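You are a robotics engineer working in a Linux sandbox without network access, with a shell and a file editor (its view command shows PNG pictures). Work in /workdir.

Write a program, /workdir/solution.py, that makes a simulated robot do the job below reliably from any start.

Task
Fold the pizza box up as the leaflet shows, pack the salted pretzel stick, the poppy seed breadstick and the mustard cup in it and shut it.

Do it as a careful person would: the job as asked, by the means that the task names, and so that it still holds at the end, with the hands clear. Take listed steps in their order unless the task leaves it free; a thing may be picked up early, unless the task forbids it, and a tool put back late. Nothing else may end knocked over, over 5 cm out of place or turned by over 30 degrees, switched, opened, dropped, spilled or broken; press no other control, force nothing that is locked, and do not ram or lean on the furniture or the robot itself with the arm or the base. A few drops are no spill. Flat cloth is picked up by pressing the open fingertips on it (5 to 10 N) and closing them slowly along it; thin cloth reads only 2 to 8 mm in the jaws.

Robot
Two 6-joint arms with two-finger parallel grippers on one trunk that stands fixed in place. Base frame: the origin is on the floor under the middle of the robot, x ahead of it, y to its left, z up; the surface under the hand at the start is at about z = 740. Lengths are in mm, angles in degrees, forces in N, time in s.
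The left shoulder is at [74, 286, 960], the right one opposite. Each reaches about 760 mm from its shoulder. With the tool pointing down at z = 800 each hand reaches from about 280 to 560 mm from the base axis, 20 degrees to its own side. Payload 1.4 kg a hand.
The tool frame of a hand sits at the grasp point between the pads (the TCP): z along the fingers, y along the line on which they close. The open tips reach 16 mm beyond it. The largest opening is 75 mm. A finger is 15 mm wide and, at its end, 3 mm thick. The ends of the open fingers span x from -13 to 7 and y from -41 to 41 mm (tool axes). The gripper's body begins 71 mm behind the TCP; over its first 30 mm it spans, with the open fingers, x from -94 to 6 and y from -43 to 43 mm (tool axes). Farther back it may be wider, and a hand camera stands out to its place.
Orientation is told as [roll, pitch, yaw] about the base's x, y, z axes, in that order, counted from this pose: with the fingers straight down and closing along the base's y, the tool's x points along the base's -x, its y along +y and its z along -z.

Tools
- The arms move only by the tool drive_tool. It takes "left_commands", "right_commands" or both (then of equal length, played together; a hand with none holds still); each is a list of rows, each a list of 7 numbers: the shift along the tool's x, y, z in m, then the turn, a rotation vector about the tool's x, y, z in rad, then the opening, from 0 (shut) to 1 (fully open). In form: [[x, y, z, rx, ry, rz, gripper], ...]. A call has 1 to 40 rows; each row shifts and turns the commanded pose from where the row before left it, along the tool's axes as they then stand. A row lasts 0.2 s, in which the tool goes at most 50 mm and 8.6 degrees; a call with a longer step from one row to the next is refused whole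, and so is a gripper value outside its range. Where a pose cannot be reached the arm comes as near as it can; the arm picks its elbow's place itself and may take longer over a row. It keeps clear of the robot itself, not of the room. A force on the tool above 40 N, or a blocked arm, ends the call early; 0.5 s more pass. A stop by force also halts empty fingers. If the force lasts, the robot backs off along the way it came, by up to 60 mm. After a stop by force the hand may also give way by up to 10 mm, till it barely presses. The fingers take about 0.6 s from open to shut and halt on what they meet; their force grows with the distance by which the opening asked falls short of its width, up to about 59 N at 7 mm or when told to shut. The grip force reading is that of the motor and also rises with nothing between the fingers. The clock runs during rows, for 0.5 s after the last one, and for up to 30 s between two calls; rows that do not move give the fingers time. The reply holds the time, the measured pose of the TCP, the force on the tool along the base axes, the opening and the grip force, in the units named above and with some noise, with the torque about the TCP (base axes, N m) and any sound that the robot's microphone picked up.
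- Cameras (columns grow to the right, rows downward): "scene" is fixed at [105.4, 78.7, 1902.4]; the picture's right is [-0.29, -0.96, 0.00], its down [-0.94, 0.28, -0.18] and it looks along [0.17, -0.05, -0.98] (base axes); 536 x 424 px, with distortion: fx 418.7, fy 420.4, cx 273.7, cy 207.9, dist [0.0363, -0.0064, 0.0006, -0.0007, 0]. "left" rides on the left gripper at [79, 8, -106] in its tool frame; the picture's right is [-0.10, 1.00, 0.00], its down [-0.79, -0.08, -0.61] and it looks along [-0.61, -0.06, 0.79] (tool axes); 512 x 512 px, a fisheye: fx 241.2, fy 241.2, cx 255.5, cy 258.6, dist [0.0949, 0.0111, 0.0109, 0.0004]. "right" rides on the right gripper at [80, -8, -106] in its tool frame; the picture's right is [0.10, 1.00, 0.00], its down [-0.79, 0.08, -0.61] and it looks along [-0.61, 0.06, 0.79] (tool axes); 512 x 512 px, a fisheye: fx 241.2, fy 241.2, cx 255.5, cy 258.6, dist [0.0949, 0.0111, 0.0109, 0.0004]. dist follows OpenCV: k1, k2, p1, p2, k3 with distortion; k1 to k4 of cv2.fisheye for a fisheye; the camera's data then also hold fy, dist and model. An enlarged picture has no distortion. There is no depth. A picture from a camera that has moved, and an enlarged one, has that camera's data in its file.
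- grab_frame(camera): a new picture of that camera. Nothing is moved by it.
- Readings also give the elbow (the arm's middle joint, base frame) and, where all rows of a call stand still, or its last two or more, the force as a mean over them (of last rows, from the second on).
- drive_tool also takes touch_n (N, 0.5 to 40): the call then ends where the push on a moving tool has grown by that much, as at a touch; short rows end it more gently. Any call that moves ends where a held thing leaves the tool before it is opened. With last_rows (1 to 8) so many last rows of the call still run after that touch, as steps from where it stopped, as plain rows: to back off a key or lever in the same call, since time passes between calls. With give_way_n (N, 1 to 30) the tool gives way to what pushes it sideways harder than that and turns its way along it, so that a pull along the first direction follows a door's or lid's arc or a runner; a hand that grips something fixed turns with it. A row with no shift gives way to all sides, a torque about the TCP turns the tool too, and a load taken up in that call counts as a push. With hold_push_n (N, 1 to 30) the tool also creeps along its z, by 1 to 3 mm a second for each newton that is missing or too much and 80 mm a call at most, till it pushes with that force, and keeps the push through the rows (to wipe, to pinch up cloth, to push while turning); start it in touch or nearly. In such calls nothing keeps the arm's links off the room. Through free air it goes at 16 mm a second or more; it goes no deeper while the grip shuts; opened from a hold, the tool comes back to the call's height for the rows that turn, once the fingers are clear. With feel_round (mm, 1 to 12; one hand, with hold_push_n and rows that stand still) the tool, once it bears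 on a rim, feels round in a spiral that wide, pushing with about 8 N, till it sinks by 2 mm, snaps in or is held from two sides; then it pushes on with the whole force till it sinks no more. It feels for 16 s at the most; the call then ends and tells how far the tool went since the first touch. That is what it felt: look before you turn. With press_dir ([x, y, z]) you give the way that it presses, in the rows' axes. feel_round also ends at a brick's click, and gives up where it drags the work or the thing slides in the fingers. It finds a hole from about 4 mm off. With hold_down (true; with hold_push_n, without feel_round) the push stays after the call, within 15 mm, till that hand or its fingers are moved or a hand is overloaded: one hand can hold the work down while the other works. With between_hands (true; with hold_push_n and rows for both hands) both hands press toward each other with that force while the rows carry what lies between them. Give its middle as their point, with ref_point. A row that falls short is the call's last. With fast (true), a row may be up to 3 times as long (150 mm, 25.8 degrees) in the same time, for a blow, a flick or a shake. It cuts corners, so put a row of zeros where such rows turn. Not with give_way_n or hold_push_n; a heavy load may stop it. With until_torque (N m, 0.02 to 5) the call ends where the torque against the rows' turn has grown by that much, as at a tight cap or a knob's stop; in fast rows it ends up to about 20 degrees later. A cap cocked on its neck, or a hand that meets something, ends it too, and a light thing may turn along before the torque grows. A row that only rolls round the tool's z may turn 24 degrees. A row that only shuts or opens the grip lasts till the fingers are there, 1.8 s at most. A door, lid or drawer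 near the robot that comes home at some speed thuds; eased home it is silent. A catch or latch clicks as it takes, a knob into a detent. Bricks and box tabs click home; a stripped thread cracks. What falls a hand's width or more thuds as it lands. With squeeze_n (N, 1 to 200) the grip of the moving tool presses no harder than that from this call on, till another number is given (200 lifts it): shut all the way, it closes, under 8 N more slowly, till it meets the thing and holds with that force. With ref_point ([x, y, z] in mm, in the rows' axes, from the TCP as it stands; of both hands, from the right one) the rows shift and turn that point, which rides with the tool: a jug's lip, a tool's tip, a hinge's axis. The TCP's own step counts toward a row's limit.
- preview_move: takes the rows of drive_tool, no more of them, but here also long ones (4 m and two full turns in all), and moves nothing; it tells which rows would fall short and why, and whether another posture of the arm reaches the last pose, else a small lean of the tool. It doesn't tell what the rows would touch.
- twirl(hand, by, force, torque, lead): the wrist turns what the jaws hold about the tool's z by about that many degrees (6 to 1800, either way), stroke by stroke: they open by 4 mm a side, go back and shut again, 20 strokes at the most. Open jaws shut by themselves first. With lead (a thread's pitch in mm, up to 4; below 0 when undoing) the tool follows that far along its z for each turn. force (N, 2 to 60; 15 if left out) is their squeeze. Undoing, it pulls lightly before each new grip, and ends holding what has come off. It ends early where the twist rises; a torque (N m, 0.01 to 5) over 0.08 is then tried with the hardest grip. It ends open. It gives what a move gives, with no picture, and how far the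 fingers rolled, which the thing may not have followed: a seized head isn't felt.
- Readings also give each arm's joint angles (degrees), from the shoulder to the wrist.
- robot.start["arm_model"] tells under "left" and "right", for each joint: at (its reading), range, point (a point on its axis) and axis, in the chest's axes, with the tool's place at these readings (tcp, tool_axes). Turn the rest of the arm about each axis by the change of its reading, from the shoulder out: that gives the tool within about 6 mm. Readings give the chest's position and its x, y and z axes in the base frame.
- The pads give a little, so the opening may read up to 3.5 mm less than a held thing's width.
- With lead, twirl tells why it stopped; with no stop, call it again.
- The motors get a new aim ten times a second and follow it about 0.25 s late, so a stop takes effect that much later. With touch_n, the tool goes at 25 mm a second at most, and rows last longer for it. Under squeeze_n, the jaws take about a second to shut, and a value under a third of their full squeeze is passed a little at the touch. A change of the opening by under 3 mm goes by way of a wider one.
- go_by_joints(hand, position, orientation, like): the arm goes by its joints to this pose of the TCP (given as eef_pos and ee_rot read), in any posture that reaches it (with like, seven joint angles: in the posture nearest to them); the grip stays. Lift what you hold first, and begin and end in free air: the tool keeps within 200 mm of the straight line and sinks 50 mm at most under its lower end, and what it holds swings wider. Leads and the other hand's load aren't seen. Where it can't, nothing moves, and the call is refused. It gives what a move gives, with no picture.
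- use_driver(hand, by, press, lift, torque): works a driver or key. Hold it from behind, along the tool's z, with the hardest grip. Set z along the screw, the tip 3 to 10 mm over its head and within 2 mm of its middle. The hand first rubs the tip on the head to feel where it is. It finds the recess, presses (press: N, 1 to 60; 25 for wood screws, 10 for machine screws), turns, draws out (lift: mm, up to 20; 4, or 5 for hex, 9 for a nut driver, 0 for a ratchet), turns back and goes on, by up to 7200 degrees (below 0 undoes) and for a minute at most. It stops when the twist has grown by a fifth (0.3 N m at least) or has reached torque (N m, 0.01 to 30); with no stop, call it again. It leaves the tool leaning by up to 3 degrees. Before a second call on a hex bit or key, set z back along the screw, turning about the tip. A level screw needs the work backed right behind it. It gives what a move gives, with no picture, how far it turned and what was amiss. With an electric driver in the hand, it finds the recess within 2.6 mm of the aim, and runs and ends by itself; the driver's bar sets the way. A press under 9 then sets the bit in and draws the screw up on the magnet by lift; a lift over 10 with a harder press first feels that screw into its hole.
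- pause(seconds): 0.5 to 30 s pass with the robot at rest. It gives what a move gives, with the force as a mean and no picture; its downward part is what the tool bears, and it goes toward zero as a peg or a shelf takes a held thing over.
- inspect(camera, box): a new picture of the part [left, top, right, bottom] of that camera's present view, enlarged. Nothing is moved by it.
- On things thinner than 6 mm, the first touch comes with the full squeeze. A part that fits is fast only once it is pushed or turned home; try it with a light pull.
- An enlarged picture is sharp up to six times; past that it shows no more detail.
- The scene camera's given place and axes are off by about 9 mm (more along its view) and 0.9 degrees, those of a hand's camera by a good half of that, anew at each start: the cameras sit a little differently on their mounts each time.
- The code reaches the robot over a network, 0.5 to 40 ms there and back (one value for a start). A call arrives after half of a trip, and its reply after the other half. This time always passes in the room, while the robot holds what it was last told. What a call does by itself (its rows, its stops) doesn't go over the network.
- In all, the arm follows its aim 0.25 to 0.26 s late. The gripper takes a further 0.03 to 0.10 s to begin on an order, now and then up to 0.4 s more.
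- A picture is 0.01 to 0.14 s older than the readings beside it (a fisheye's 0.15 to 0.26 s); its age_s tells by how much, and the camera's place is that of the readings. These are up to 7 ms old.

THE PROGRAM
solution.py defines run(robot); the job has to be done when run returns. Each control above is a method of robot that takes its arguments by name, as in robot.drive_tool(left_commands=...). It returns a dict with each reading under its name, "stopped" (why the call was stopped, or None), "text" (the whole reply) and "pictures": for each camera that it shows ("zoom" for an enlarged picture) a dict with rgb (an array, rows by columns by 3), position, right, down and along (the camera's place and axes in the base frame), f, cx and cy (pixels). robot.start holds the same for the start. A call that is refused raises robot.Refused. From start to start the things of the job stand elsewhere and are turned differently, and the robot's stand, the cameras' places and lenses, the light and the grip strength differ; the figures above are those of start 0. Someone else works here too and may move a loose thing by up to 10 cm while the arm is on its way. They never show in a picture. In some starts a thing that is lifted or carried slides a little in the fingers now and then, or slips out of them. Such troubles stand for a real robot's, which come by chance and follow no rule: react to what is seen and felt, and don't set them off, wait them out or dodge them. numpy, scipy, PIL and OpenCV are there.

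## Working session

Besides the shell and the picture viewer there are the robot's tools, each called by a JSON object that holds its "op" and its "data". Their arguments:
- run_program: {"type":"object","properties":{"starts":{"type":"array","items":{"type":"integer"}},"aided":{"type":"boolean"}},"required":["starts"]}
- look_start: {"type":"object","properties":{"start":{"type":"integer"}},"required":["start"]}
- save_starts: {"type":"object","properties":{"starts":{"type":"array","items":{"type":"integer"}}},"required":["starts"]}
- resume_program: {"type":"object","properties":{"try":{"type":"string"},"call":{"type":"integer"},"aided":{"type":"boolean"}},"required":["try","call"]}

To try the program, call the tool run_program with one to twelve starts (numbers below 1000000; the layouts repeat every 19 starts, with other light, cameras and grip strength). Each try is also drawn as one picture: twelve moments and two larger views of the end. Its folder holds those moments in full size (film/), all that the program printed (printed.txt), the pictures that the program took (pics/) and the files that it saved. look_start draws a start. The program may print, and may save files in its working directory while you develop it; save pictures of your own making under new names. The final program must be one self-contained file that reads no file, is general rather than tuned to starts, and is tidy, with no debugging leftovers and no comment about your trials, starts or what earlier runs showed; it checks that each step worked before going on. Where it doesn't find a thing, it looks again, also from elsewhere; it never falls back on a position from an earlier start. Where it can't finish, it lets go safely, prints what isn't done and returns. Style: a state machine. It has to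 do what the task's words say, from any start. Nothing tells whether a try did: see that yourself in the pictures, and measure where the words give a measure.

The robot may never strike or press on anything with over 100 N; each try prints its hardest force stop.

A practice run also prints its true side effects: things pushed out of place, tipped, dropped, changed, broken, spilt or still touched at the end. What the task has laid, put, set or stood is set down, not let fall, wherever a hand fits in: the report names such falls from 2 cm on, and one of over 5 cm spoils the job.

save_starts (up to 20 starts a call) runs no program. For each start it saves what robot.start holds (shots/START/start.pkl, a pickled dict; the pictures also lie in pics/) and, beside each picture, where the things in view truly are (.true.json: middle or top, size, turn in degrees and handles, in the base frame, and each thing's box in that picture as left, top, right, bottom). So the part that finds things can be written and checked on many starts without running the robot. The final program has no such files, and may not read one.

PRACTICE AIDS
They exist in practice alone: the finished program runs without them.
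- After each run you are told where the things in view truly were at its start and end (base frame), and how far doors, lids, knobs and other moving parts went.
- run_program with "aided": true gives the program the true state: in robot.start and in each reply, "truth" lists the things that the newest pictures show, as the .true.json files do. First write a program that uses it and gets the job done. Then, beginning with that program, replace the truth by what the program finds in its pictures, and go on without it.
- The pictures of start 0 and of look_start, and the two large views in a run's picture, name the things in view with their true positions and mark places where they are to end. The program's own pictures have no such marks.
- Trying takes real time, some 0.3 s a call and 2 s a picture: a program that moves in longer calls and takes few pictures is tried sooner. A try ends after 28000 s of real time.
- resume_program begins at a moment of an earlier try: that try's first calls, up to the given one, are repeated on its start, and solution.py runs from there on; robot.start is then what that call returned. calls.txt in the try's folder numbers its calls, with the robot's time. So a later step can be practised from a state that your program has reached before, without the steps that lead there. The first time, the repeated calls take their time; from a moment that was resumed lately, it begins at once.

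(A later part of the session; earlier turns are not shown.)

{"op": "run_program", "data": {"starts": [120,121,122,123,124,125,126,127,128,129]}}

```text
start 120: the program ran to its end; ended at 800 s after 617 calls; force stops 0; side effects: none; picture: runs/123_start120/film.png
truly, at the start (base frame, mm): pizza box middle [475.0, -68.0, 741.0], turned 11.0 degrees; salted pretzel stick middle [445.0, -466.0, 766.0], turned -161.0 degrees; pizza box inside top [475.0, -67.0, 743.0], turned 11.0 degrees; poppy seed breadstick middle [425.0, -399.0, 766.0], turned -166.0 degrees; mustard cup middle [480.0, 383.0, 755.0], turned 0.0 degrees; pizza box left back ear middle [330.0, 32.0, 741.0], turned to 0.0 degrees (shut 90.0, open 0.0); pizza box left lid wing middle [315.0, 157.0, 741.0], turned to 0.0 degrees (shut 90.0, open 0.0); pizza box left side middle [355.0, -93.0, 741.0], turned to 0.0 degrees (shut 90.0, open 0.0); pizza box back wall middle [450.0, 56.0, 741.0], turned to -0.0 degrees (shut 90.0, open 0.0); pizza box left front ear middle [381.0, -218.0, 741.0], turned to -0.0 degrees (shut 90.0, open 0.0); pizza box lid middle [425.0, 176.0, 741.0], turned to 0.0 degrees (shut 90.0, open 0.0); pizza box wall top middle [506.0, -221.0, 741.0], turned to -0.0 degrees (shut 90.0, open 0.0); pizza box front wall middle [500.0, -193.0, 741.0], turned to -0.0 degrees (shut 90.0, open 0.0); pizza box inner wall middle [512.0, -249.0, 741.0], turned to 0.0 degrees (shut 90.0, open 0.0); white serving board middle [435.0, -433.0, 746.0], turned 107.0 degrees; pizza box lid flap middle [402.0, 291.0, 741.0], turned to 0.0 degrees (shut 90.0, open 0.0)
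truly, at the end (base frame, mm): pizza box middle [390.0, -57.0, 741.0], turned -5.0 degrees; pizza box inside top [390.0, -55.0, 743.0], turned -5.0 degrees; white serving board middle [435.0, -433.0, 746.0], turned 107.0 degrees; pizza box wall top middle [382.0, -155.0, 793.0], turned to 87.3 degrees (shut 90.0, open 0.0); pizza box front wall middle [382.0, -159.0, 767.0], turned to 89.4 degrees (shut 90.0, open 0.0); pizza box inner wall middle [382.0, -152.0, 768.0], turned to 91.9 degrees (shut 90.0, open 0.0); pizza box lid flap middle [383.0, -147.0, 772.0], turned to 87.4 degrees (shut 90.0, open 0.0)
truly, parts that move: pizza box left back ear turns from 90 (shut) to 0 (open) degrees: 0 at the start, -2.3 to 154.4 on the way, 89.5 at the end; pizza box left lid wing turns from 90 (shut) to 0 (open) degrees: 0 at the start, -0.1 to 149.4 on the way, 88.1 at the end; pizza box left side turns from 90 (shut) to 0 (open) degrees: 0 at the start, 0 to 135.6 on the way, 89.2 at the end; pizza box back wall turns from 90 (shut) to 0 (open) degrees: -0 at the start, -3.5 to 90.5 on the way, 87.5 at the end; pizza box left front ear turns from 90 (shut) to 0 (open) degrees: -0 at the start, -2.4 to 140.7 on the way, 89.6 at the end; pizza box lid turns from 90 (shut) to 0 (open) degrees: 0 at the start, -2.3 to 92.2 on the way, 92.2 at the end; pizza box wall top turns from 90 (shut) to 0 (open) degrees: -0 at the start, -0 to 93.7 on the way, 87.3 at the end; pizza box front wall turns from 90 (shut) to 0 (open) degrees: -0 at the start, -0 to 93.2 on the way, 89.4 at the end

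start 121: the program ran to its end; ended at 818 s after 649 calls; force stops 0; side effects: none; picture: runs/123_start121/film.png
truly, at the start (base frame, mm): pizza box middle [317.0, -1.0, 741.0], turned -177.0 degrees; salted pretzel stick middle [325.0, -539.0, 766.0], turned -107.0 degrees; pizza box inside top [317.0, -3.0, 743.0], turned -177.0 degrees; poppy seed breadstick middle [259.0, -516.0, 766.0], turned -112.0 degrees; mustard cup middle [292.0, 266.0, 755.0], turned 135.0 degrees; pizza box lid flap middle [334.0, -367.0, 741.0], turned to 0.0 degrees (shut 90.0, open 0.0); pizza box lid middle [329.0, -250.0, 741.0], turned to 0.0 degrees (shut 90.0, open 0.0); pizza box right lid wing middle [217.0, -259.0, 741.0], turned to 0.0 degrees (shut 90.0, open 0.0); pizza box left lid wing middle [441.0, -248.0, 741.0], turned to 0.0 degrees (shut 90.0, open 0.0); white serving board middle [292.0, -527.0, 746.0], turned 161.0 degrees; pizza box back wall middle [323.0, -128.0, 741.0], turned to -0.0 degrees (shut 90.0, open 0.0); pizza box inner wall middle [308.0, 183.0, 741.0], turned to 0.0 degrees (shut 90.0, open 0.0); pizza box right back ear middle [201.0, -134.0, 741.0], turned to 0.0 degrees (shut 90.0, open 0.0); pizza box wall top middle [309.0, 155.0, 741.0], turned to -0.0 degrees (shut 90.0, open 0.0); pizza box left back ear middle [445.0, -122.0, 741.0], turned to 0.0 degrees (shut 90.0, open 0.0); pizza box front wall middle [311.0, 126.0, 741.0], turned to -0.0 degrees (shut 90.0, open 0.0)
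truly, at the end (base frame, mm): pizza box middle [381.0, 54.0, 741.0], turned -176.0 degrees; pizza box inside top [382.0, 52.0, 743.0], turned -176.0 degrees; white serving board middle [292.0, -527.0, 746.0], turned 161.0 degrees; pizza box wall top middle [375.0, 152.0, 793.0], turned to 85.6 degrees (shut 90.0, open 0.0); pizza box front wall middle [375.0, 156.0, 767.0], turned to 89.5 degrees (shut 90.0, open 0.0); pizza box inner wall middle [376.0, 149.0, 768.0], turned to 93.6 degrees (shut 90.0, open 0.0); pizza box lid flap middle [376.0, 144.0, 765.0], turned to 85.4 degrees (shut 90.0, open 0.0)
truly, parts that move: pizza box lid flap turns from 90 (shut) to 0 (open) degrees: 0 at the start, -21.9 to 119.3 on the way, 85.4 at the end; pizza box lid turns from 90 (shut) to 0 (open) degrees: 0 at the start, -2 to 94.3 on the way, 94.3 at the end; pizza box right lid wing turns from 90 (shut) to 0 (open) degrees: 0 at the start, -0.2 to 150.3 on the way, 88.4 at the end; pizza box left lid wing turns from 90 (shut) to 0 (open) degrees: 0 at the start, -0.4 to 151 on the way, 88.4 at the end; pizza box back wall turns from 90 (shut) to 0 (open) degrees: -0 at the start, -3.4 to 90.5 on the way, 87.6 at the end; pizza box inner wall turns from 90 (shut) to 0 (open) degrees: 0 at the start, 0 to 111 on the way, 93.6 at the end; pizza box right back ear turns from 90 (shut) to 0 (open) degrees: 0 at the start, -2.1 to 152.7 on the way, 89.5 at the end; pizza box wall top turns from 90 (shut) to 0 (open) degrees: -0 at the start, -0 to 97.5 on the way, 85.6 at the end

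start 122: the program ran to its end; ended at 786 s after 621 calls; force stops 0; side effects: none; picture: runs/123_start122/film.png
truly, at the start (base frame, mm): pizza box middle [391.0, -22.0, 741.0], turned 10.0 degrees; salted pretzel stick middle [448.0, -367.0, 766.0], turned -16.0 degrees; pizza box inside top [391.0, -21.0, 743.0], turned 10.0 degrees; poppy seed breadstick middle [426.0, -433.0, 766.0], turned -21.0 degrees; mustard cup middle [556.0, 392.0, 755.0], turned -9.0 degrees; pizza box inner wall middle [423.0, -204.0, 741.0], turned to 0.0 degrees (shut 90.0, open 0.0); pizza box wall top middle [418.0, -176.0, 741.0], turned to -0.0 degrees (shut 90.0, open 0.0); pizza box front wall middle [413.0, -148.0, 741.0], turned to -0.0 degrees (shut 90.0, open 0.0); pizza box left front ear middle [293.0, -169.0, 741.0], turned to -0.0 degrees (shut 90.0, open 0.0); pizza box left back ear middle [249.0, 81.0, 741.0], turned to 0.0 degrees (shut 90.0, open 0.0); pizza box back wall middle [369.0, 103.0, 741.0], turned to -0.0 degrees (shut 90.0, open 0.0); pizza box left side middle [271.0, -44.0, 741.0], turned to 0.0 degrees (shut 90.0, open 0.0); pizza box left lid wing middle [237.0, 207.0, 741.0], turned to 0.0 degrees (shut 90.0, open 0.0); pizza box right front ear middle [533.0, -127.0, 741.0], turned to -0.0 degrees (shut 90.0, open 0.0); pizza box lid middle [348.0, 223.0, 741.0], turned to 0.0 degrees (shut 90.0, open 0.0); white serving board middle [437.0, -400.0, 746.0], turned -108.0 degrees
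truly, at the end (base frame, mm): pizza box middle [380.0, -58.0, 741.0], turned -5.0 degrees; pizza box inside top [380.0, -56.0, 743.0], turned -5.0 degrees; white serving board middle [437.0, -400.0, 746.0], turned -108.0 degrees; pizza box wall top middle [371.0, -156.0, 793.0], turned to 87.6 degrees (shut 90.0, open 0.0); pizza box front wall middle [371.0, -160.0, 767.0], turned to 89.4 degrees (shut 90.0, open 0.0); pizza box inner wall middle [372.0, -152.0, 768.0], turned to 91.5 degrees (shut 90.0, open 0.0); pizza box lid flap middle [372.0, -148.0, 772.0], turned to 87.4 degrees (shut 90.0, open 0.0)
truly, parts that move: pizza box inner wall turns from 90 (shut) to 0 (open) degrees: 0 at the start, 0 to 110.1 on the way, 91.5 at the end; pizza box wall top turns from 90 (shut) to 0 (open) degrees: -0 at the start, -0 to 96.4 on the way, 87.6 at the end; pizza box front wall turns from 90 (shut) to 0 (open) degrees: -0 at the start, -0 to 93.3 on the way, 89.4 at the end; pizza box left front ear turns from 90 (shut) to 0 (open) degrees: -0 at the start, -3.4 to 139.5 on the way, 89.6 at the end; pizza box left back ear turns from 90 (shut) to 0 (open) degrees: 0 at the start, -3.3 to 158.1 on the way, 89.5 at the end; pizza box back wall turns from 90 (shut) to 0 (open) degrees: -0 at the start, -3.3 to 90.6 on the way, 87.5 at the end; pizza box left side turns from 90 (shut) to 0 (open) degrees: 0 at the start, 0 to 136.2 on the way, 89.2 at the end; pizza box left lid wing turns from 90 (shut) to 0 (open) degrees: 0 at the start, 0 to 149.8 on the way, 88.3 at the end

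start 123: the program ran to its end; ended at 767 s after 602 calls; force stops 0; side effects: none; picture: runs/123_start123/film.png
truly, at the start (base frame, mm): pizza box middle [359.0, -74.0, 741.0], turned 17.0 degrees; salted pretzel stick middle [396.0, -432.0, 766.0], turned 116.0 degrees; pizza box inside top [358.0, -73.0, 743.0], turned 17.0 degrees; poppy seed breadstick middle [460.0, -403.0, 766.0], turned 111.0 degrees; mustard cup middle [321.0, 397.0, 755.0], turned 51.0 degrees; pizza box back wall middle [321.0, 47.0, 741.0], turned to -0.0 degrees (shut 90.0, open 0.0); pizza box left back ear middle [205.0, 11.0, 741.0], turned to 0.0 degrees (shut 90.0, open 0.0); pizza box left front ear middle [280.0, -232.0, 741.0], turned to -0.0 degrees (shut 90.0, open 0.0); pizza box lid middle [285.0, 164.0, 741.0], turned to 0.0 degrees (shut 90.0, open 0.0); pizza box inner wall middle [414.0, -250.0, 741.0], turned to 0.0 degrees (shut 90.0, open 0.0); pizza box left lid wing middle [177.0, 134.0, 741.0], turned to 0.0 degrees (shut 90.0, open 0.0); pizza box wall top middle [405.0, -223.0, 741.0], turned to -0.0 degrees (shut 90.0, open 0.0); pizza box front wall middle [397.0, -196.0, 741.0], turned to -0.0 degrees (shut 90.0, open 0.0); white serving board middle [428.0, -417.0, 746.0], turned 24.0 degrees; pizza box right back ear middle [438.0, 83.0, 741.0], turned to 0.0 degrees (shut 90.0, open 0.0); pizza box left side middle [242.0, -110.0, 741.0], turned to 0.0 degrees (shut 90.0, open 0.0)
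truly, at the end (base frame, mm): pizza box middle [383.0, -61.0, 741.0], turned -5.0 degrees; pizza box inside top [383.0, -59.0, 743.0], turned -5.0 degrees; white serving board middle [428.0, -417.0, 746.0], turned 24.0 degrees; pizza box wall top middle [374.0, -159.0, 793.0], turned to 83.8 degrees (shut 90.0, open 0.0); pizza box left front ear middle [307.0, -154.0, 767.0], turned to 89.6 degrees (shut 90.0, open 0.0); pizza box front wall middle [374.0, -163.0, 767.0], turned to 89.5 degrees (shut 90.0, open 0.0); pizza box inner wall middle [375.0, -156.0, 768.0], turned to 95.3 degrees (shut 90.0, open 0.0); pizza box lid flap middle [375.0, -151.0, 765.0], turned to 85.5 degrees (shut 90.0, open 0.0)
truly, parts that move: pizza box back wall turns from 90 (shut) to 0 (open) degrees: -0 at the start, -3.4 to 90.5 on the way, 87.6 at the end; pizza box left back ear turns from 90 (shut) to 0 (open) degrees: 0 at the start, -3 to 153.4 on the way, 89.5 at the end; pizza box left front ear turns from 90 (shut) to 0 (open) degrees: -0 at the start, -3 to 141.5 on the way, 89.6 at the end; pizza box lid turns from 90 (shut) to 0 (open) degrees: 0 at the start, -2 to 94.4 on the way, 94.3 at the end; pizza box inner wall turns from 90 (shut) to 0 (open) degrees: 0 at the start, 0 to 109.2 on the way, 95.3 at the end; pizza box left lid wing turns from 90 (shut) to 0 (open) degrees: 0 at the start, -0.2 to 149.9 on the way, 88.3 at the end; pizza box wall top turns from 90 (shut) to 0 (open) degrees: -0 at the start, -0 to 98.9 on the way, 83.8 at the end; pizza box front wall turns from 90 (shut) to 0 (open) degrees: -0 at the start, -0 to 92.7 on the way, 89.5 at the end

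start 124: the program ran to its end; ended at 764 s after 599 calls; force stops 0; side effects: none; picture: runs/123_start124/film.png
truly, at the start (base frame, mm): pizza box middle [449.0, -63.0, 741.0], turned -14.0 degrees; salted pretzel stick middle [525.0, -443.0, 766.0], turned 113.0 degrees; pizza box inside top [449.0, -61.0, 743.0], turned -14.0 degrees; poppy seed breadstick middle [590.0, -417.0, 766.0], turned 108.0 degrees; mustard cup middle [461.0, 394.0, 755.0], turned -53.0 degrees; pizza box left front ear middle [300.0, -157.0, 741.0], turned to -0.0 degrees (shut 90.0, open 0.0); pizza box wall top middle [411.0, -214.0, 741.0], turned to -0.0 degrees (shut 90.0, open 0.0); pizza box inner wall middle [404.0, -242.0, 741.0], turned to 0.0 degrees (shut 90.0, open 0.0); pizza box front wall middle [418.0, -186.0, 741.0], turned to -0.0 degrees (shut 90.0, open 0.0); pizza box left back ear middle [361.0, 90.0, 741.0], turned to 0.0 degrees (shut 90.0, open 0.0); pizza box left side middle [330.0, -33.0, 741.0], turned to 0.0 degrees (shut 90.0, open 0.0); pizza box right front ear middle [536.0, -216.0, 741.0], turned to -0.0 degrees (shut 90.0, open 0.0); pizza box left lid wing middle [402.0, 209.0, 741.0], turned to 0.0 degrees (shut 90.0, open 0.0); pizza box back wall middle [480.0, 60.0, 741.0], turned to -0.0 degrees (shut 90.0, open 0.0); pizza box right side middle [567.0, -93.0, 741.0], turned to 0.0 degrees (shut 90.0, open 0.0); pizza box lid middle [510.0, 179.0, 741.0], turned to 0.0 degrees (shut 90.0, open 0.0)
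truly, at the end (base frame, mm): pizza box middle [379.0, -61.0, 741.0], turned -5.0 degrees; pizza box inside top [379.0, -59.0, 743.0], turned -5.0 degrees; pizza box wall top middle [370.0, -159.0, 793.0], turned to 87.9 degrees (shut 90.0, open 0.0); pizza box left front ear middle [303.0, -153.0, 767.0], turned to 89.6 degrees (shut 90.0, open 0.0); pizza box front wall middle [370.0, -163.0, 767.0], turned to 89.4 degrees (shut 90.0, open 0.0); white serving board middle [557.0, -430.0, 746.0], turned 21.0 degrees; pizza box inner wall middle [371.0, -155.0, 768.0], turned to 91.3 degrees (shut 90.0, open 0.0); pizza box lid flap middle [371.0, -151.0, 769.0], turned to 86.7 degrees (shut 90.0, open 0.0)
truly, parts that move: pizza box left front ear turns from 90 (shut) to 0 (open) degrees: -0 at the start, -3.1 to 139.9 on the way, 89.6 at the end; pizza box wall top turns from 90 (shut) to 0 (open) degrees: -0 at the start, -0 to 97.1 on the way, 87.9 at the end; pizza box inner wall turns from 90 (shut) to 0 (open) degrees: 0 at the start, 0 to 109.3 on the way, 91.3 at the end; pizza box front wall turns from 90 (shut) to 0 (open) degrees: -0 at the start, -0 to 92.7 on the way, 89.4 at the end; pizza box left back ear turns from 90 (shut) to 0 (open) degrees: 0 at the start, -3.1 to 154.4 on the way, 89.5 at the end; pizza box left side turns from 90 (shut) to 0 (open) degrees: 0 at the start, 0 to 136.1 on the way, 89.4 at the end; pizza box right front ear turns from 90 (shut) to 0 (open) degrees: -0 at the start, -7.7 to 149.2 on the way, 89.6 at the end; pizza box left lid wing turns from 90 (shut) to 0 (open) degrees: 0 at the start, 0 to 149.9 on the way, 88.3 at the end

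start 125: the program ran to its end; ended at 499 s after 425 calls; force stops 0; side effects: none; picture: runs/123_start125/film.png
truly, at the start (base frame, mm): pizza box middle [409.0, 7.0, 741.0], turned 16.0 degrees; salted pretzel stick middle [393.0, -417.0, 766.0], turned 133.0 degrees; pizza box inside top [408.0, 8.0, 743.0], turned 16.0 degrees; poppy seed breadstick middle [446.0, -371.0, 766.0], turned 128.0 degrees; mustard cup middle [575.0, 519.0, 755.0], turned 124.0 degrees; pizza box back wall middle [373.0, 129.0, 741.0], turned to -0.0 degrees (shut 90.0, open 0.0); pizza box left back ear middle [256.0, 94.0, 741.0], turned to 0.0 degrees (shut 90.0, open 0.0); pizza box left front ear middle [327.0, -150.0, 741.0], turned to -0.0 degrees (shut 90.0, open 0.0); pizza box lid middle [339.0, 246.0, 741.0], turned to 0.0 degrees (shut 90.0, open 0.0); pizza box left lid wing middle [231.0, 218.0, 741.0], turned to 0.0 degrees (shut 90.0, open 0.0); pizza box left side middle [292.0, -28.0, 741.0], turned to 0.0 degrees (shut 90.0, open 0.0); pizza box right back ear middle [491.0, 162.0, 741.0], turned to 0.0 degrees (shut 90.0, open 0.0); pizza box front wall middle [445.0, -116.0, 741.0], turned to -0.0 degrees (shut 90.0, open 0.0); pizza box wall top middle [453.0, -143.0, 741.0], turned to -0.0 degrees (shut 90.0, open 0.0); pizza box inner wall middle [461.0, -171.0, 741.0], turned to 0.0 degrees (shut 90.0, open 0.0); pizza box right lid wing middle [446.0, 281.0, 741.0], turned to 0.0 degrees (shut 90.0, open 0.0)
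truly, at the end (base frame, mm): pizza box middle [372.0, -67.0, 742.0], turned -4.0 degrees; salted pretzel stick middle [393.0, -417.0, 766.0], turned 133.0 degrees; pizza box inside top [372.0, -66.0, 743.0], turned -4.0 degrees; poppy seed breadstick middle [446.0, -371.0, 766.0], turned 128.0 degrees; mustard cup middle [575.0, 519.0, 755.0], turned 124.0 degrees; white serving board middle [420.0, -394.0, 746.0], turned 41.0 degrees; pizza box lid flap middle [400.0, 298.0, 742.0], turned to 0.1 degrees (shut 90.0, open 0.0); pizza box left lid wing middle [280.0, 193.0, 742.0], turned to 1.2 degrees (shut 90.0, open 0.0); pizza box wall top middle [365.0, -166.0, 793.0], turned to 84.2 degrees (shut 90.0, open 0.0); pizza box front wall middle [364.0, -169.0, 767.0], turned to 89.5 degrees (shut 90.0, open 0.0); pizza box lid middle [391.0, 181.0, 741.0], turned to 0.3 degrees (shut 90.0, open 0.0); pizza box inner wall middle [365.0, -162.0, 768.0], turned to 94.9 degrees (shut 90.0, open 0.0)
truly, parts that move: pizza box back wall turns from 90 (shut) to 0 (open) degrees: -0 at the start, -6.2 to 0.3 on the way, -0.3 at the end; pizza box left back ear turns from 90 (shut) to 0 (open) degrees: 0 at the start, -4.8 to 153 on the way, 89.4 at the end; pizza box left front ear turns from 90 (shut) to 0 (open) degrees: -0 at the start, -4.8 to 140 on the way, 89.6 at the end; pizza box lid turns from 90 (shut) to 0 (open) degrees: 0 at the start, -3.2 to 0.3 on the way, 0.3 at the end; pizza box left lid wing turns from 90 (shut) to 0 (open) degrees: 0 at the start, 0 to 1.2 on the way, 1.2 at the end; pizza box left side turns from 90 (shut) to 0 (open) degrees: 0 at the start, 0 to 136.9 on the way, 89 at the end; pizza box right back ear turns from 90 (shut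) to 0 (open) degrees: 0 at the start, -6.8 to 163.4 on the way, 95.7 at the end; pizza box front wall turns from 90 (shut) to 0 (open) degrees: -0 at the start, -0 to 92.2 on the way, 89.5 at the end
Stopped: could not fold the back wall. Not done: folding the back wall; folding the lid's wings; folding the lid's flap; packing the box; shutting the lid.

start 126: the program ran to its end; ended at 773 s after 599 calls; force stops 0; side effects: none; picture: runs/123_start126/film.png
truly, at the start (base frame, mm): pizza box middle [417.0, -61.0, 741.0], turned 6.0 degrees; salted pretzel stick middle [316.0, -386.0, 766.0], turned 55.0 degrees; pizza box inside top [417.0, -59.0, 743.0], turned 6.0 degrees; poppy seed breadstick middle [372.0, -429.0, 766.0], turned 50.0 degrees; mustard cup middle [230.0, 421.0, 755.0], turned 170.0 degrees; pizza box left back ear middle [283.0, 53.0, 741.0], turned to 0.0 degrees (shut 90.0, open 0.0); pizza box left front ear middle [309.0, -200.0, 741.0], turned to -0.0 degrees (shut 90.0, open 0.0); white serving board middle [344.0, -408.0, 746.0], turned -37.0 degrees; pizza box inner wall middle [436.0, -245.0, 741.0], turned to 0.0 degrees (shut 90.0, open 0.0); pizza box left lid wing middle [281.0, 179.0, 741.0], turned to 0.0 degrees (shut 90.0, open 0.0); pizza box wall top middle [433.0, -217.0, 741.0], turned to -0.0 degrees (shut 90.0, open 0.0); pizza box back wall middle [405.0, 66.0, 741.0], turned to -0.0 degrees (shut 90.0, open 0.0); pizza box left side middle [296.0, -73.0, 741.0], turned to 0.0 degrees (shut 90.0, open 0.0); pizza box front wall middle [430.0, -188.0, 741.0], turned to -0.0 degrees (shut 90.0, open 0.0); pizza box lid middle [393.0, 187.0, 741.0], turned to 0.0 degrees (shut 90.0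, open 0.0); pizza box right front ear middle [551.0, -176.0, 741.0], turned to -0.0 degrees (shut 90.0, open 0.0)
truly, at the end (base frame, mm): pizza box middle [385.0, -62.0, 741.0], turned -5.0 degrees; pizza box inside top [385.0, -60.0, 743.0], turned -5.0 degrees; white serving board middle [344.0, -408.0, 746.0], turned -37.0 degrees; pizza box wall top middle [377.0, -160.0, 793.0], turned to 84.8 degrees (shut 90.0, open 0.0); pizza box left front ear middle [310.0, -155.0, 767.0], turned to 89.6 degrees (shut 90.0, open 0.0); pizza box front wall middle [377.0, -164.0, 767.0], turned to 89.5 degrees (shut 90.0, open 0.0); pizza box inner wall middle [377.0, -157.0, 768.0], turned to 94.4 degrees (shut 90.0, open 0.0)
truly, parts that move: pizza box left back ear turns from 90 (shut) to 0 (open) degrees: 0 at the start, -2.2 to 156.1 on the way, 89.5 at the end; pizza box left front ear turns from 90 (shut) to 0 (open) degrees: -0 at the start, -2.2 to 137.7 on the way, 89.6 at the end; pizza box inner wall turns from 90 (shut) to 0 (open) degrees: 0 at the start, 0 to 109 on the way, 94.4 at the end; pizza box left lid wing turns from 90 (shut) to 0 (open) degrees: 0 at the start, 0 to 149.3 on the way, 88.1 at the end; pizza box wall top turns from 90 (shut) to 0 (open) degrees: -0 at the start, -0 to 97.3 on the way, 84.8 at the end; pizza box back wall turns from 90 (shut) to 0 (open) degrees: -0 at the start, -3.4 to 90.5 on the way, 87.6 at the end; pizza box left side turns from 90 (shut) to 0 (open) degrees: 0 at the start, 0 to 135.5 on the way, 89.6 at the end; pizza box front wall turns from 90 (shut) to 0 (open) degrees: -0 at the start, -0 to 92.5 on the way, 89.5 at the end

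start 127: the program ran to its end; ended at 842 s after 676 calls; force stops 0; side effects: none; picture: runs/123_start127/film.png
truly, at the start (base frame, mm): pizza box middle [492.0, -154.0, 741.0], turned -2.0 degrees; salted pretzel stick middle [476.0, -443.0, 766.0], turned 28.0 degrees; pizza box inside top [492.0, -153.0, 743.0], turned -2.0 degrees; poppy seed breadstick middle [507.0, -505.0, 766.0], turned 23.0 degrees; mustard cup middle [592.0, 375.0, 755.0], turned 114.0 degrees; pizza box left front ear middle [366.0, -278.0, 741.0], turned to -0.0 degrees (shut 90.0, open 0.0); pizza box left back ear middle [374.0, -24.0, 741.0], turned to 0.0 degrees (shut 90.0, open 0.0); pizza box wall top middle [487.0, -311.0, 741.0], turned to -0.0 degrees (shut 90.0, open 0.0); pizza box inner wall middle [486.0, -339.0, 741.0], turned to 0.0 degrees (shut 90.0, open 0.0); pizza box front wall middle [488.0, -282.0, 741.0], turned to -0.0 degrees (shut 90.0, open 0.0); pizza box left lid wing middle [388.0, 102.0, 741.0], turned to 0.0 degrees (shut 90.0, open 0.0); pizza box left side middle [370.0, -150.0, 741.0], turned to 0.0 degrees (shut 90.0, open 0.0); white serving board middle [491.0, -474.0, 746.0], turned -64.0 degrees; pizza box back wall middle [496.0, -27.0, 741.0], turned to -0.0 degrees (shut 90.0, open 0.0); pizza box lid middle [500.0, 95.0, 741.0], turned to 0.0 degrees (shut 90.0, open 0.0); pizza box right front ear middle [610.0, -286.0, 741.0], turned to -0.0 degrees (shut 90.0, open 0.0)
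truly, at the end (base frame, mm): pizza box middle [377.0, -56.0, 741.0], turned -5.0 degrees; pizza box inside top [377.0, -55.0, 743.0], turned -5.0 degrees; white serving board middle [491.0, -474.0, 746.0], turned -64.0 degrees; pizza box wall top middle [369.0, -154.0, 793.0], turned to 86.6 degrees (shut 90.0, open 0.0); pizza box front wall middle [369.0, -158.0, 767.0], turned to 89.4 degrees (shut 90.0, open 0.0); pizza box inner wall middle [369.0, -151.0, 768.0], turned to 92.6 degrees (shut 90.0, open 0.0); pizza box lid flap middle [370.0, -146.0, 773.0], turned to 87.5 degrees (shut 90.0, open 0.0)
truly, parts that move: pizza box left front ear turns from 90 (shut) to 0 (open) degrees: -0 at the start, -2.7 to 140.8 on the way, 89.6 at the end; pizza box left back ear turns from 90 (shut) to 0 (open) degrees: 0 at the start, -2.6 to 155.1 on the way, 89.5 at the end; pizza box wall top turns from 90 (shut) to 0 (open) degrees: -0 at the start, -0 to 96.2 on the way, 86.6 at the end; pizza box inner wall turns from 90 (shut) to 0 (open) degrees: 0 at the start, 0 to 110.6 on the way, 92.6 at the end; pizza box front wall turns from 90 (shut) to 0 (open) degrees: -0 at the start, -0 to 93.6 on the way, 89.4 at the end; pizza box left lid wing turns from 90 (shut) to 0 (open) degrees: 0 at the start, 0 to 150.2 on the way, 88.3 at the end; pizza box left side turns from 90 (shut) to 0 (open) degrees: 0 at the start, 0 to 135.8 on the way, 89.2 at the end; pizza box back wall turns from 90 (shut) to 0 (open) degrees: -0 at the start, -3.5 to 90.5 on the way, 87.5 at the end

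start 128: the program ran to its end; ended at 477 s after 438 calls; force stops 0; side effects: none; picture: runs/123_start128/film.png
truly, at the start (base frame, mm): pizza box middle [302.0, -114.0, 741.0], turned -3.0 degrees; salted pretzel stick middle [287.0, -486.0, 766.0], turned 143.0 degrees; pizza box inside top [302.0, -113.0, 743.0], turned -3.0 degrees; poppy seed breadstick middle [332.0, -432.0, 766.0], turned 138.0 degrees; mustard cup middle [400.0, 386.0, 755.0], turned -14.0 degrees; pizza box wall top middle [295.0, -270.0, 741.0], turned to -0.0 degrees (shut 90.0, open 0.0); pizza box inner wall middle [293.0, -299.0, 741.0], turned to 0.0 degrees (shut 90.0, open 0.0); pizza box front wall middle [296.0, -241.0, 741.0], turned to -0.0 degrees (shut 90.0, open 0.0); pizza box back wall middle [307.0, 13.0, 741.0], turned to -0.0 degrees (shut 90.0, open 0.0); pizza box left back ear middle [186.0, 18.0, 741.0], turned to 0.0 degrees (shut 90.0, open 0.0); pizza box left front ear middle [174.0, -236.0, 741.0], turned to -0.0 degrees (shut 90.0, open 0.0); pizza box left side middle [180.0, -109.0, 741.0], turned to 0.0 degrees (shut 90.0, open 0.0); pizza box right front ear middle [418.0, -247.0, 741.0], turned to -0.0 degrees (shut 90.0, open 0.0); pizza box right back ear middle [429.0, 7.0, 741.0], turned to 0.0 degrees (shut 90.0, open 0.0); pizza box lid middle [313.0, 135.0, 741.0], turned to 0.0 degrees (shut 90.0, open 0.0); pizza box right side middle [424.0, -120.0, 741.0], turned to 0.0 degrees (shut 90.0, open 0.0)
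truly, at the end (base frame, mm): pizza box middle [394.0, -71.0, 741.0], turned 3.0 degrees; salted pretzel stick middle [287.0, -486.0, 766.0], turned 143.0 degrees; pizza box inside top [394.0, -70.0, 743.0], turned 3.0 degrees; poppy seed breadstick middle [332.0, -432.0, 766.0], turned 138.0 degrees; mustard cup middle [400.0, 386.0, 755.0], turned -14.0 degrees; white serving board middle [309.0, -459.0, 746.0], turned 51.0 degrees; pizza box lid flap middle [375.0, 295.0, 742.0], turned to 0.0 degrees (shut 90.0, open 0.0); pizza box inner wall middle [401.0, -209.0, 813.0], turned to 1.4 degrees (shut 90.0, open 0.0); pizza box wall top middle [400.0, -205.0, 785.0], turned to 30.9 degrees (shut 90.0, open 0.0); pizza box left front ear middle [325.0, -178.0, 773.0], turned to 81.4 degrees (shut 90.0, open 0.0); pizza box left lid wing middle [269.0, 175.0, 742.0], turned to 0.3 degrees (shut 90.0, open 0.0); pizza box front wall middle [400.0, -189.0, 761.0], turned to 51.0 degrees (shut 90.0, open 0.0); pizza box lid middle [381.0, 178.0, 742.0], turned to -0.0 degrees (shut 90.0, open 0.0)
truly, parts that move: pizza box wall top turns from 90 (shut) to 0 (open) degrees: -0 at the start, -0 to 86.3 on the way, 30.9 at the end; pizza box inner wall turns from 90 (shut) to 0 (open) degrees: 0 at the start, -2.8 to 8.4 on the way, 1.4 at the end; pizza box front wall turns from 90 (shut) to 0 (open) degrees: -0 at the start, -0 to 91.9 on the way, 51 at the end; pizza box back wall turns from 90 (shut) to 0 (open) degrees: -0 at the start, -2.6 to 0.2 on the way, 0 at the end; pizza box left back ear turns from 90 (shut) to 0 (open) degrees: 0 at the start, -3.2 to 153 on the way, 89.6 at the end; pizza box left front ear turns from 90 (shut) to 0 (open) degrees: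 -0 at the start, -3.3 to 144.7 on the way, 81.4 at the end; pizza box left side turns from 90 (shut) to 0 (open) degrees: 0 at the start, 0 to 136.1 on the way, 76.3 at the end; pizza box right front ear turns from 90 (shut) to 0 (open) degrees: -0 at the start, -8.6 to 147.2 on the way, 83.5 at the end
Stopped: could not curl the front wall. Not done: folding the front wall over the ears; folding the back wall; folding the lid's wings; folding the lid's flap; packing the box; shutting the lid.

start 129: the program ran to its end; ended at 799 s after 605 calls; force stops 0; side effects: none; picture: runs/123_start129/film.png
truly, at the start (base frame, mm): pizza box middle [506.0, 108.0, 741.0], turned 180.0 degrees; salted pretzel stick middle [477.0, -492.0, 766.0], turned 171.0 degrees; pizza box inside top [506.0, 106.0, 743.0], turned 180.0 degrees; poppy seed breadstick middle [491.0, -424.0, 766.0], turned 166.0 degrees; mustard cup middle [382.0, 333.0, 755.0], turned -12.0 degrees; pizza box right side middle [384.0, 108.0, 741.0], turned to 0.0 degrees (shut 90.0, open 0.0); pizza box right back ear middle [384.0, -18.0, 741.0], turned to 0.0 degrees (shut 90.0, open 0.0); pizza box right lid wing middle [393.0, -144.0, 741.0], turned to 0.0 degrees (shut 90.0, open 0.0); pizza box right front ear middle [384.0, 236.0, 741.0], turned to -0.0 degrees (shut 90.0, open 0.0); pizza box lid middle [505.0, -141.0, 741.0], turned to 0.0 degrees (shut 90.0, open 0.0); pizza box back wall middle [506.0, -19.0, 741.0], turned to -0.0 degrees (shut 90.0, open 0.0); pizza box lid flap middle [505.0, -259.0, 741.0], turned to 0.0 degrees (shut 90.0, open 0.0); pizza box front wall middle [506.0, 235.0, 741.0], turned to -0.0 degrees (shut 90.0, open 0.0); pizza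 box wall top middle [506.0, 264.0, 741.0], turned to -0.0 degrees (shut 90.0, open 0.0); pizza box inner wall middle [506.0, 293.0, 741.0], turned to 0.0 degrees (shut 90.0, open 0.0); pizza box left lid wing middle [618.0, -145.0, 741.0], turned to 0.0 degrees (shut 90.0, open 0.0)
truly, at the end (base frame, mm): pizza box middle [381.0, 59.0, 741.0], turned -175.0 degrees; pizza box inside top [381.0, 57.0, 743.0], turned -175.0 degrees; white serving board middle [484.0, -458.0, 746.0], turned 79.0 degrees; pizza box wall top middle [372.0, 157.0, 793.0], turned to 86.0 degrees (shut 90.0, open 0.0); pizza box front wall middle [371.0, 160.0, 767.0], turned to 89.5 degrees (shut 90.0, open 0.0); pizza box inner wall middle [372.0, 153.0, 768.0], turned to 93.1 degrees (shut 90.0, open 0.0)
truly, parts that move: pizza box right side turns from 90 (shut) to 0 (open) degrees: 0 at the start, 0 to 136.5 on the way, 89.6 at the end; pizza box right back ear turns from 90 (shut) to 0 (open) degrees: 0 at the start, -3.9 to 157.1 on the way, 89.5 at the end; pizza box right lid wing turns from 90 (shut) to 0 (open) degrees: 0 at the start, -0.7 to 149.8 on the way, 88.3 at the end; pizza box right front ear turns from 90 (shut) to 0 (open) degrees: -0 at the start, -3.9 to 138.1 on the way, 89.6 at the end; pizza box lid turns from 90 (shut) to 0 (open) degrees: 0 at the start, -2 to 94.4 on the way, 94.3 at the end; pizza box back wall turns from 90 (shut) to 0 (open) degrees: -0 at the start, -3.5 to 90.6 on the way, 87.6 at the end; pizza box lid flap turns from 90 (shut) to 0 (open) degrees: 0 at the start, -21.5 to 119.8 on the way, 85.5 at the end; pizza box front wall turns from 90 (shut) to 0 (open) degrees: -0 at the start, -0 to 93.2 on the way, 89.5 at the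 end
```

```bash
cd /workdir && sed -n 280,342p src/g_hands.py; cat dev/pp.py; cat mk.sh; ls runs/123_start125/pics | tail -40; tail -130 runs/123_start125/calls.txt | cut -c1-150 | grep -v drive_tool
```

```text
    def crease_front_wall(self):
        """Starts the front crease by tipping the tray up while the front wall is held down."""
        box, arm = self.box, self.rear
        hinge, up, _ = box.folded({'near side': 88}).hinge('near side', 55)

        def on_wall(tip, opening=0, lift=0, **how):
            return box.tipped(tip).goal(hinge + up * 24 + lift * Z, rx(-39) @ -up, Y, opening, **how)

        self.expect('front wall', 19, 0, 42)
        self.hold(self.front, vec(-5, -124, 3), vec(.05, .75, -1), 18)
        self.move({arm: [on_wall(0, 45, 70, step=FREE)]})
        self.grip(arm, on_wall(0, 45))
        self.move({arm: [on_wall(tip, force=3 * Z) for tip in np.linspace(4, 38, 7)]})
        self.wait(6)
        self.move({arm: [on_wall(28), on_wall(20)]})
        self.release(self.front, -120 * self.front.goal.R[:, 2])
        self.move({arm: [on_wall(tip) for tip in (14, 8, 4, 0, 0)] + [on_wall(0, 45)] * 2 + [on_wall(0, 45, 70)]})

    def curl_front_wall(self):
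        """Forks the started front wall up, grips the inner wall and creases the wall's top."""
        box, arm, start = self.box, self.front, self.box.angles['front wall']

        def inner_wall(angle, curl):
            state = box.folded({'front wall': angle, 'wall top': curl * .94, 'inner wall': curl * .06})
            return state.hinge('inner wall')

        def fork(angle, gap=0, lift=0, **how):
            hinge, out, inward = inner_wall(angle, 0)
            force = inward * min(2.6, (angle - start) * .1) - out * np.interp(angle, (20, 50), (2.5, 0))
            return box.goal(hinge + out * 50.4 - inward * 1.5 - Y * gap + lift * Z,
                            rx(min(90 - angle, 40)) @ -Z + .1 * X, -X, 36, -Y, 22, force * (gap == 0), **how)

        def gripping(angle, curl, push=0, opening=0, back=0):
            hinge, out, _ = inner_wall(angle, curl)
            return box.goal(hinge + out * (back - 6.5), .1 * X - out, -X, opening, force=rx(-angle) @ Z * push, step=12)

        self.expect('front wall', 35, 6, 60)
        self.expect('wall top', 58, 0, 78)
        self.move({arm: [fork(start, 45, 45, step=FREE), fork(start, 14, step=12), fork(start, step=4),
                         *map(fork, between(start, 52, 6))]})
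        closing = (24, 30), (14, 20), (12, 10), *[(12, 0)] * 3, *[(0, 0)] * 3
        self.move({arm: [gripping(52, 6, 2.4, opening, back) for opening, back in closing]}, squeeze_n=200)
        if arm.width < 1:
            raise Upset('the fingers missed the inner wall')
        self.move({arm: [gripping(angle, 12, 2) for angle in (60, 68, 76, 84, 88)]})
        self.wait(3)
        for angle, curl in (60, 50), (35, 85), (22, 106):
            self.move({arm: [gripping(angle, curl, -4.5)]})
        self.wait(6)
        self.move({arm: [gripping(30, 90, -2), gripping(40, 68), *[gripping(40, 68, 0, 40)] * 2,
                         gripping(40, 68, 0, 40, 75)]})

    def roll_inner_wall(self):
        """One finger keeps the front wall upright while the other rolls the inner wall down over the ears."""
        box, arm, start, trim = self.box, self.front, self.box.angles['front wall'], 0.0

        def outside(angle, push=0, back=0, lift=0, **how):
            hinge, up, inward = box.folded({'front wall': angle}).hinge('front wall')
            return box.goal(hinge + up * 41 - inward * 1.5 + rx(53) @ Z * back + lift * Z, rx(53) @ -Z, -X, OPEN, -Y,
                            force=inward * push, **how)

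        self.expect('front wall', 89, 35, 95)
        self.expect('wall top', 90, 54, 90)
# pp.py run cols name... -> m.png
import sys,cv2,numpy as np
r,cols=sys.argv[1],int(sys.argv[2]); T=[]
for n in sys.argv[3:]:
    t=cv2.imread(f'/workdir/runs/{r}/pics/{n}.png')[20:320,40:472].copy(); cv2.putText(t,n,(4,20),0,.6,(255,255,255),2); T.append(t)
T+=[0*T[0]]*(-len(T)%cols); cv2.imwrite('/workdir/m.png',np.vstack([np.hstack(T[i:i+cols]) for i in range(0,len(T),cols)]))
# usage: sh mk.sh "TRUTH=1;STOP='pack'" [rundir call]
(python3 build.py | sed 's/^    if score < .5:/    SCORES.append(score)\n&/'; echo; echo "SCORES=[]; TRUTH=0; STOP=None; SCENE=0; STATE=None; $1"; [ -n "$2" ] && echo "STATE='$(cat runs/$2/s$3.hex)'"; cat dev/rig.py) > solution.py; python3 -m py_compile solution.py
245_right.json
245_right.png
246_left.json
246_left.png
277_right.json
277_right.png
278_left.json
278_left.png
281_right.json
281_right.png
282_left.json
282_left.png
302_right.json
302_right.png
303_left.json
303_left.png
306_right.json
306_right.png
328_right.json
328_right.png
329_left.json
329_left.png
343_right.json
343_right.png
344_left.json
344_left.png
347_right.json
347_right.png
409_right.json
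409_right.png
410_left.json
410_left.png
421_left.json
421_left.png
430_left.json
430_left.png
441_left.json
441_left.png
451_left.json
451_left.png
297 385.5 s preview_move
299 388.9 s preview_move
301 392.0 s preview_move
303 393.2 s preview_move
305 394.7 s preview_move
307 399.7 s grab_frame
308 399.7 s grab_frame
309 399.9 s preview_move
311 403.8 s grab_frame
312 404.0 s preview_move
314 409.3 s preview_move
316 410.0 s preview_move
318 411.0 s preview_move
320 411.7 s preview_move
322 412.4 s preview_move
324 413.9 s preview_move
326 414.6 s preview_move
328 416.1 s preview_move
330 416.8 s preview_move
332 417.6 s preview_move
334 419.0 s preview_move
336 419.8 s preview_move
338 420.5 s preview_move
340 421.8 s preview_move
342 422.5 s preview_move
344 423.8 s preview_move
346 425.0 s preview_move
348 426.6 s preview_move
350 427.3 s preview_move
352 431.3 s pause
353 431.4 s preview_move
355 433.7 s preview_move
357 434.9 s preview_move
359 437.2 s preview_move
361 439.8 s preview_move
363 448.6 s pause
364 448.6 s preview_move
366 450.4 s preview_move
368 452.5 s preview_move
370 454.7 s grab_frame
371 454.7 s grab_frame
372 454.8 s preview_move
374 459.2 s preview_move
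376 460.7 s preview_move
378 464.1 s preview_move
380 467.1 s preview_move
382 470.2 s grab_frame
383 470.7 s preview_move
385 471.6 s preview_move
387 472.6 s preview_move
389 473.6 s preview_move
391 475.1 s grab_frame
392 475.6 s preview_move
393 475.6 s preview_move
395 476.6 s preview_move
397 477.6 s preview_move
399 478.5 s preview_move
401 479.7 s grab_frame
402 480.1 s preview_move
403 480.1 s preview_move
405 481.1 s preview_move
407 482.0 s preview_move
409 483.0 s preview_move
411 484.1 s grab_frame
412 484.5 s preview_move
414 485.5 s preview_move
416 486.4 s preview_move
418 489.6 s preview_move
420 493.4 s preview_move
422 494.3 s preview_move
424 495.9 s preview_move
```

View /workdir/runs/123_start125/film.png

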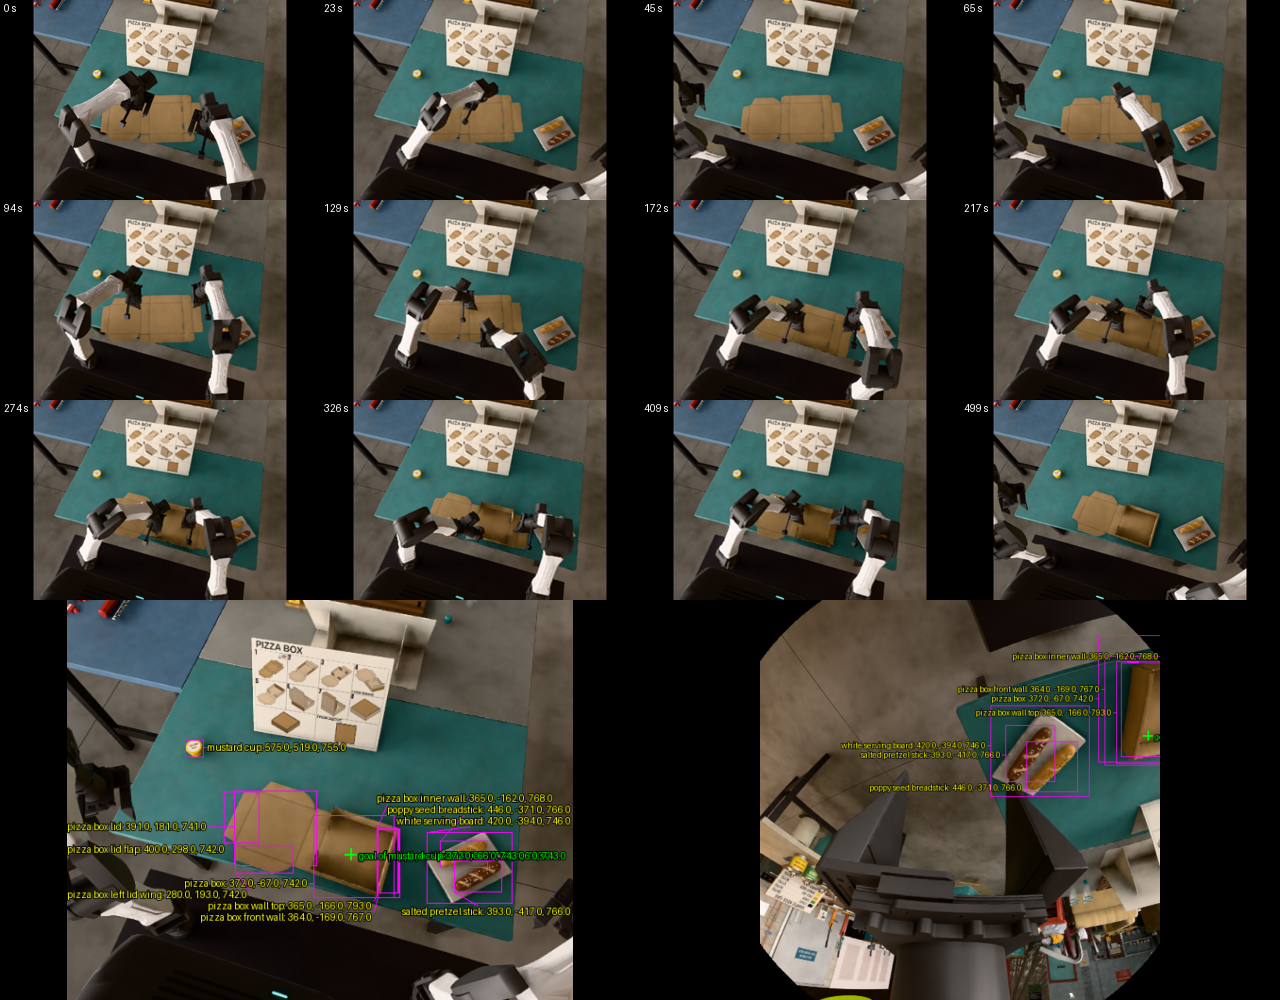

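```bash
cd /workdir && sed -n 175,330p src/b_motion.py; cat dev/probe.py; sed -n 378,415p runs/123_start125/calls.txt | tr '\n' ';'; python3 dev/pp.py 123_start125 3 409_right 410_left 421_left 430_left 441_left 451_left
```

```text
        self.q_wanted = q
        start, self.q_command = self.q_command, q + FRICTION_LAG * self.heading
        (p0, R0, _), (p, R, _) = chain(self.hand, start), chain(self.hand, self.q_command)
        count = int(max(norm(p - p0) / 40, norm(turn_of(R0.T @ R)) / 8.2, norm(self.q_command - start) / 20)) + 1
        count += count > 1
        return [Goal(*chain(self.hand, start + (self.q_command - start) * (i + 1) / count)[:2], opening)
                for i in range(count)]

    def rows(self, commands):
        """The rows of drive_tool that lead through these commanded poses."""
        rows, (p0, R0) = [], self.command
        for p, R, opening, *_ in commands:
            rows.append([*(R0.T @ (p - p0) / 1000).tolist(), *np.radians(turn_of(R0.T @ R)).tolist(),
                         float(np.clip(opening / OPEN, 0, 1))])
            p0, R0 = p, R
        return rows


class Body:
    """Both arms behind one way of moving."""

    def __init__(self, robot):
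        self.robot = robot
        self.reply = robot.start
        self.arms = {hand: Arm(hand, robot.start) for hand in HANDS}
        self.clicks = 0

    def ask(self, control, **arguments):
        reply = getattr(self.robot, control)(**arguments)
        self.clicks += reply['text'].count('click')
        return reply

    def do(self, control, **arguments):
        self.reply = self.ask(control, **arguments)
        for arm in self.arms.values():
            arm.read(self.reply)

    def wait(self, seconds):
        self.do('pause', seconds=seconds)

    def resync(self):
        """Makes the commands agree with where the arms are after a stop."""
        for hand, arm in self.arms.items():
            if arm.adrift:
                arm.command = arm.reading
                with suppress(self.robot.Refused):
                    self.do('go_by_joints', hand=hand, position=self.reply[hand + '_eef_pos'],
                            orientation=self.reply[hand + '_ee_rot'])
                    arm.adrift = bool(self.reply['stopped'])
            arm.restart(arm.goal.opening)

    def move(self, ways, **options):
        """Moves arms through their goals together."""
        paths = {arm: arm.path(goals) for arm, goals in ways.items()}
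        length = max(map(len, paths.values()))
        index = 0
        while index < length:
            batch = {arm: [] for arm in paths}
            size = 0
            while index < length and size < 30:
                for arm, path in paths.items():
                    batch[arm] += arm.commands(*path[min(index, len(path) - 1)])
                size = max(map(len, batch.values()))
                for commands in batch.values():
                    commands += commands[-1:] * (size - len(commands))
                index += 1
            self.do('drive_tool', **self.cleared(batch), **options)
            for arm, commands in batch.items():
                arm.command = commands[-1][:2]
                arm.q_command = solve_joints(arm.hand, *arm.command)[0]
            stopped = self.reply['stopped']
            if stopped or 'hand out' in self.reply['text']:
                for arm in self.arms.values() if stopped else batch:
                    arm.adrift = True
                if not stopped:
                    raise Cramped('a hand fell short of its pose')
                raise (Slip if 'left the tool' in stopped else Upset)(stopped)

    def cleared(self, batch):
        """Rows for these commands; those that would come too near the trunk or the other arm are moved off it."""
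        def rows(margin):
            return {arm.hand + '_commands': arm.rows([each._replace(p=each.p - margin * X) for each in commands])
                    for arm, commands in batch.items()}

        for _ in range(12):
            text = self.ask('preview_move', **rows(5))['text']
            short = re.search(r'(left|right) hand would fall short: row ([\d, ]+) \(row \d+: ([^;]*)', text)
            if not short:
                return rows(0)
            if 'body' not in short[3] and 'other arm' not in short[3]:
                break
            arm = self.arms[short[1]]
            commands, away = batch[arm], X if 'body' in short[3] else arm.side * Y
            for i in map(int, short[2].split(',')):
                commands[i - 1] = commands[i - 1]._replace(p=commands[i - 1].p + 6 * away)
        raise Cramped(text)


def run(robot):
    print(' | '.join(l for l in robot.start['text'].split('\n') if not any(w in l for w in ('chest','elbow','joint','left_'))))
378 464.1 s preview_move;379 467.1 s drive_tool;380 467.1 s preview_move;381 470.2 s drive_tool;382 470.2 s grab_frame;383 470.7 s preview_move;384 471.6 s drive_tool;385 471.6 s preview_move;386 472.6 s drive_tool;387 472.6 s preview_move;388 473.6 s drive_tool;389 473.6 s preview_move;390 475.1 s drive_tool;391 475.1 s grab_frame;392 475.6 s preview_move;393 475.6 s preview_move;394 476.6 s drive_tool;395 476.6 s preview_move;396 477.5 s drive_tool;397 477.6 s preview_move;398 478.5 s drive_tool;399 478.5 s preview_move;400 479.6 s drive_tool;401 479.7 s grab_frame;402 480.1 s preview_move;403 480.1 s preview_move;404 481.0 s drive_tool;405 481.1 s preview_move;406 482.0 s drive_tool;407 482.0 s preview_move;408 483.0 s drive_tool;409 483.0 s preview_move;410 484.1 s drive_tool;411 484.1 s grab_frame;412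 484.5 s preview_move;413 485.4 s drive_tool;414 485.5 s preview_move;415 486.4 s drive_tool;
```

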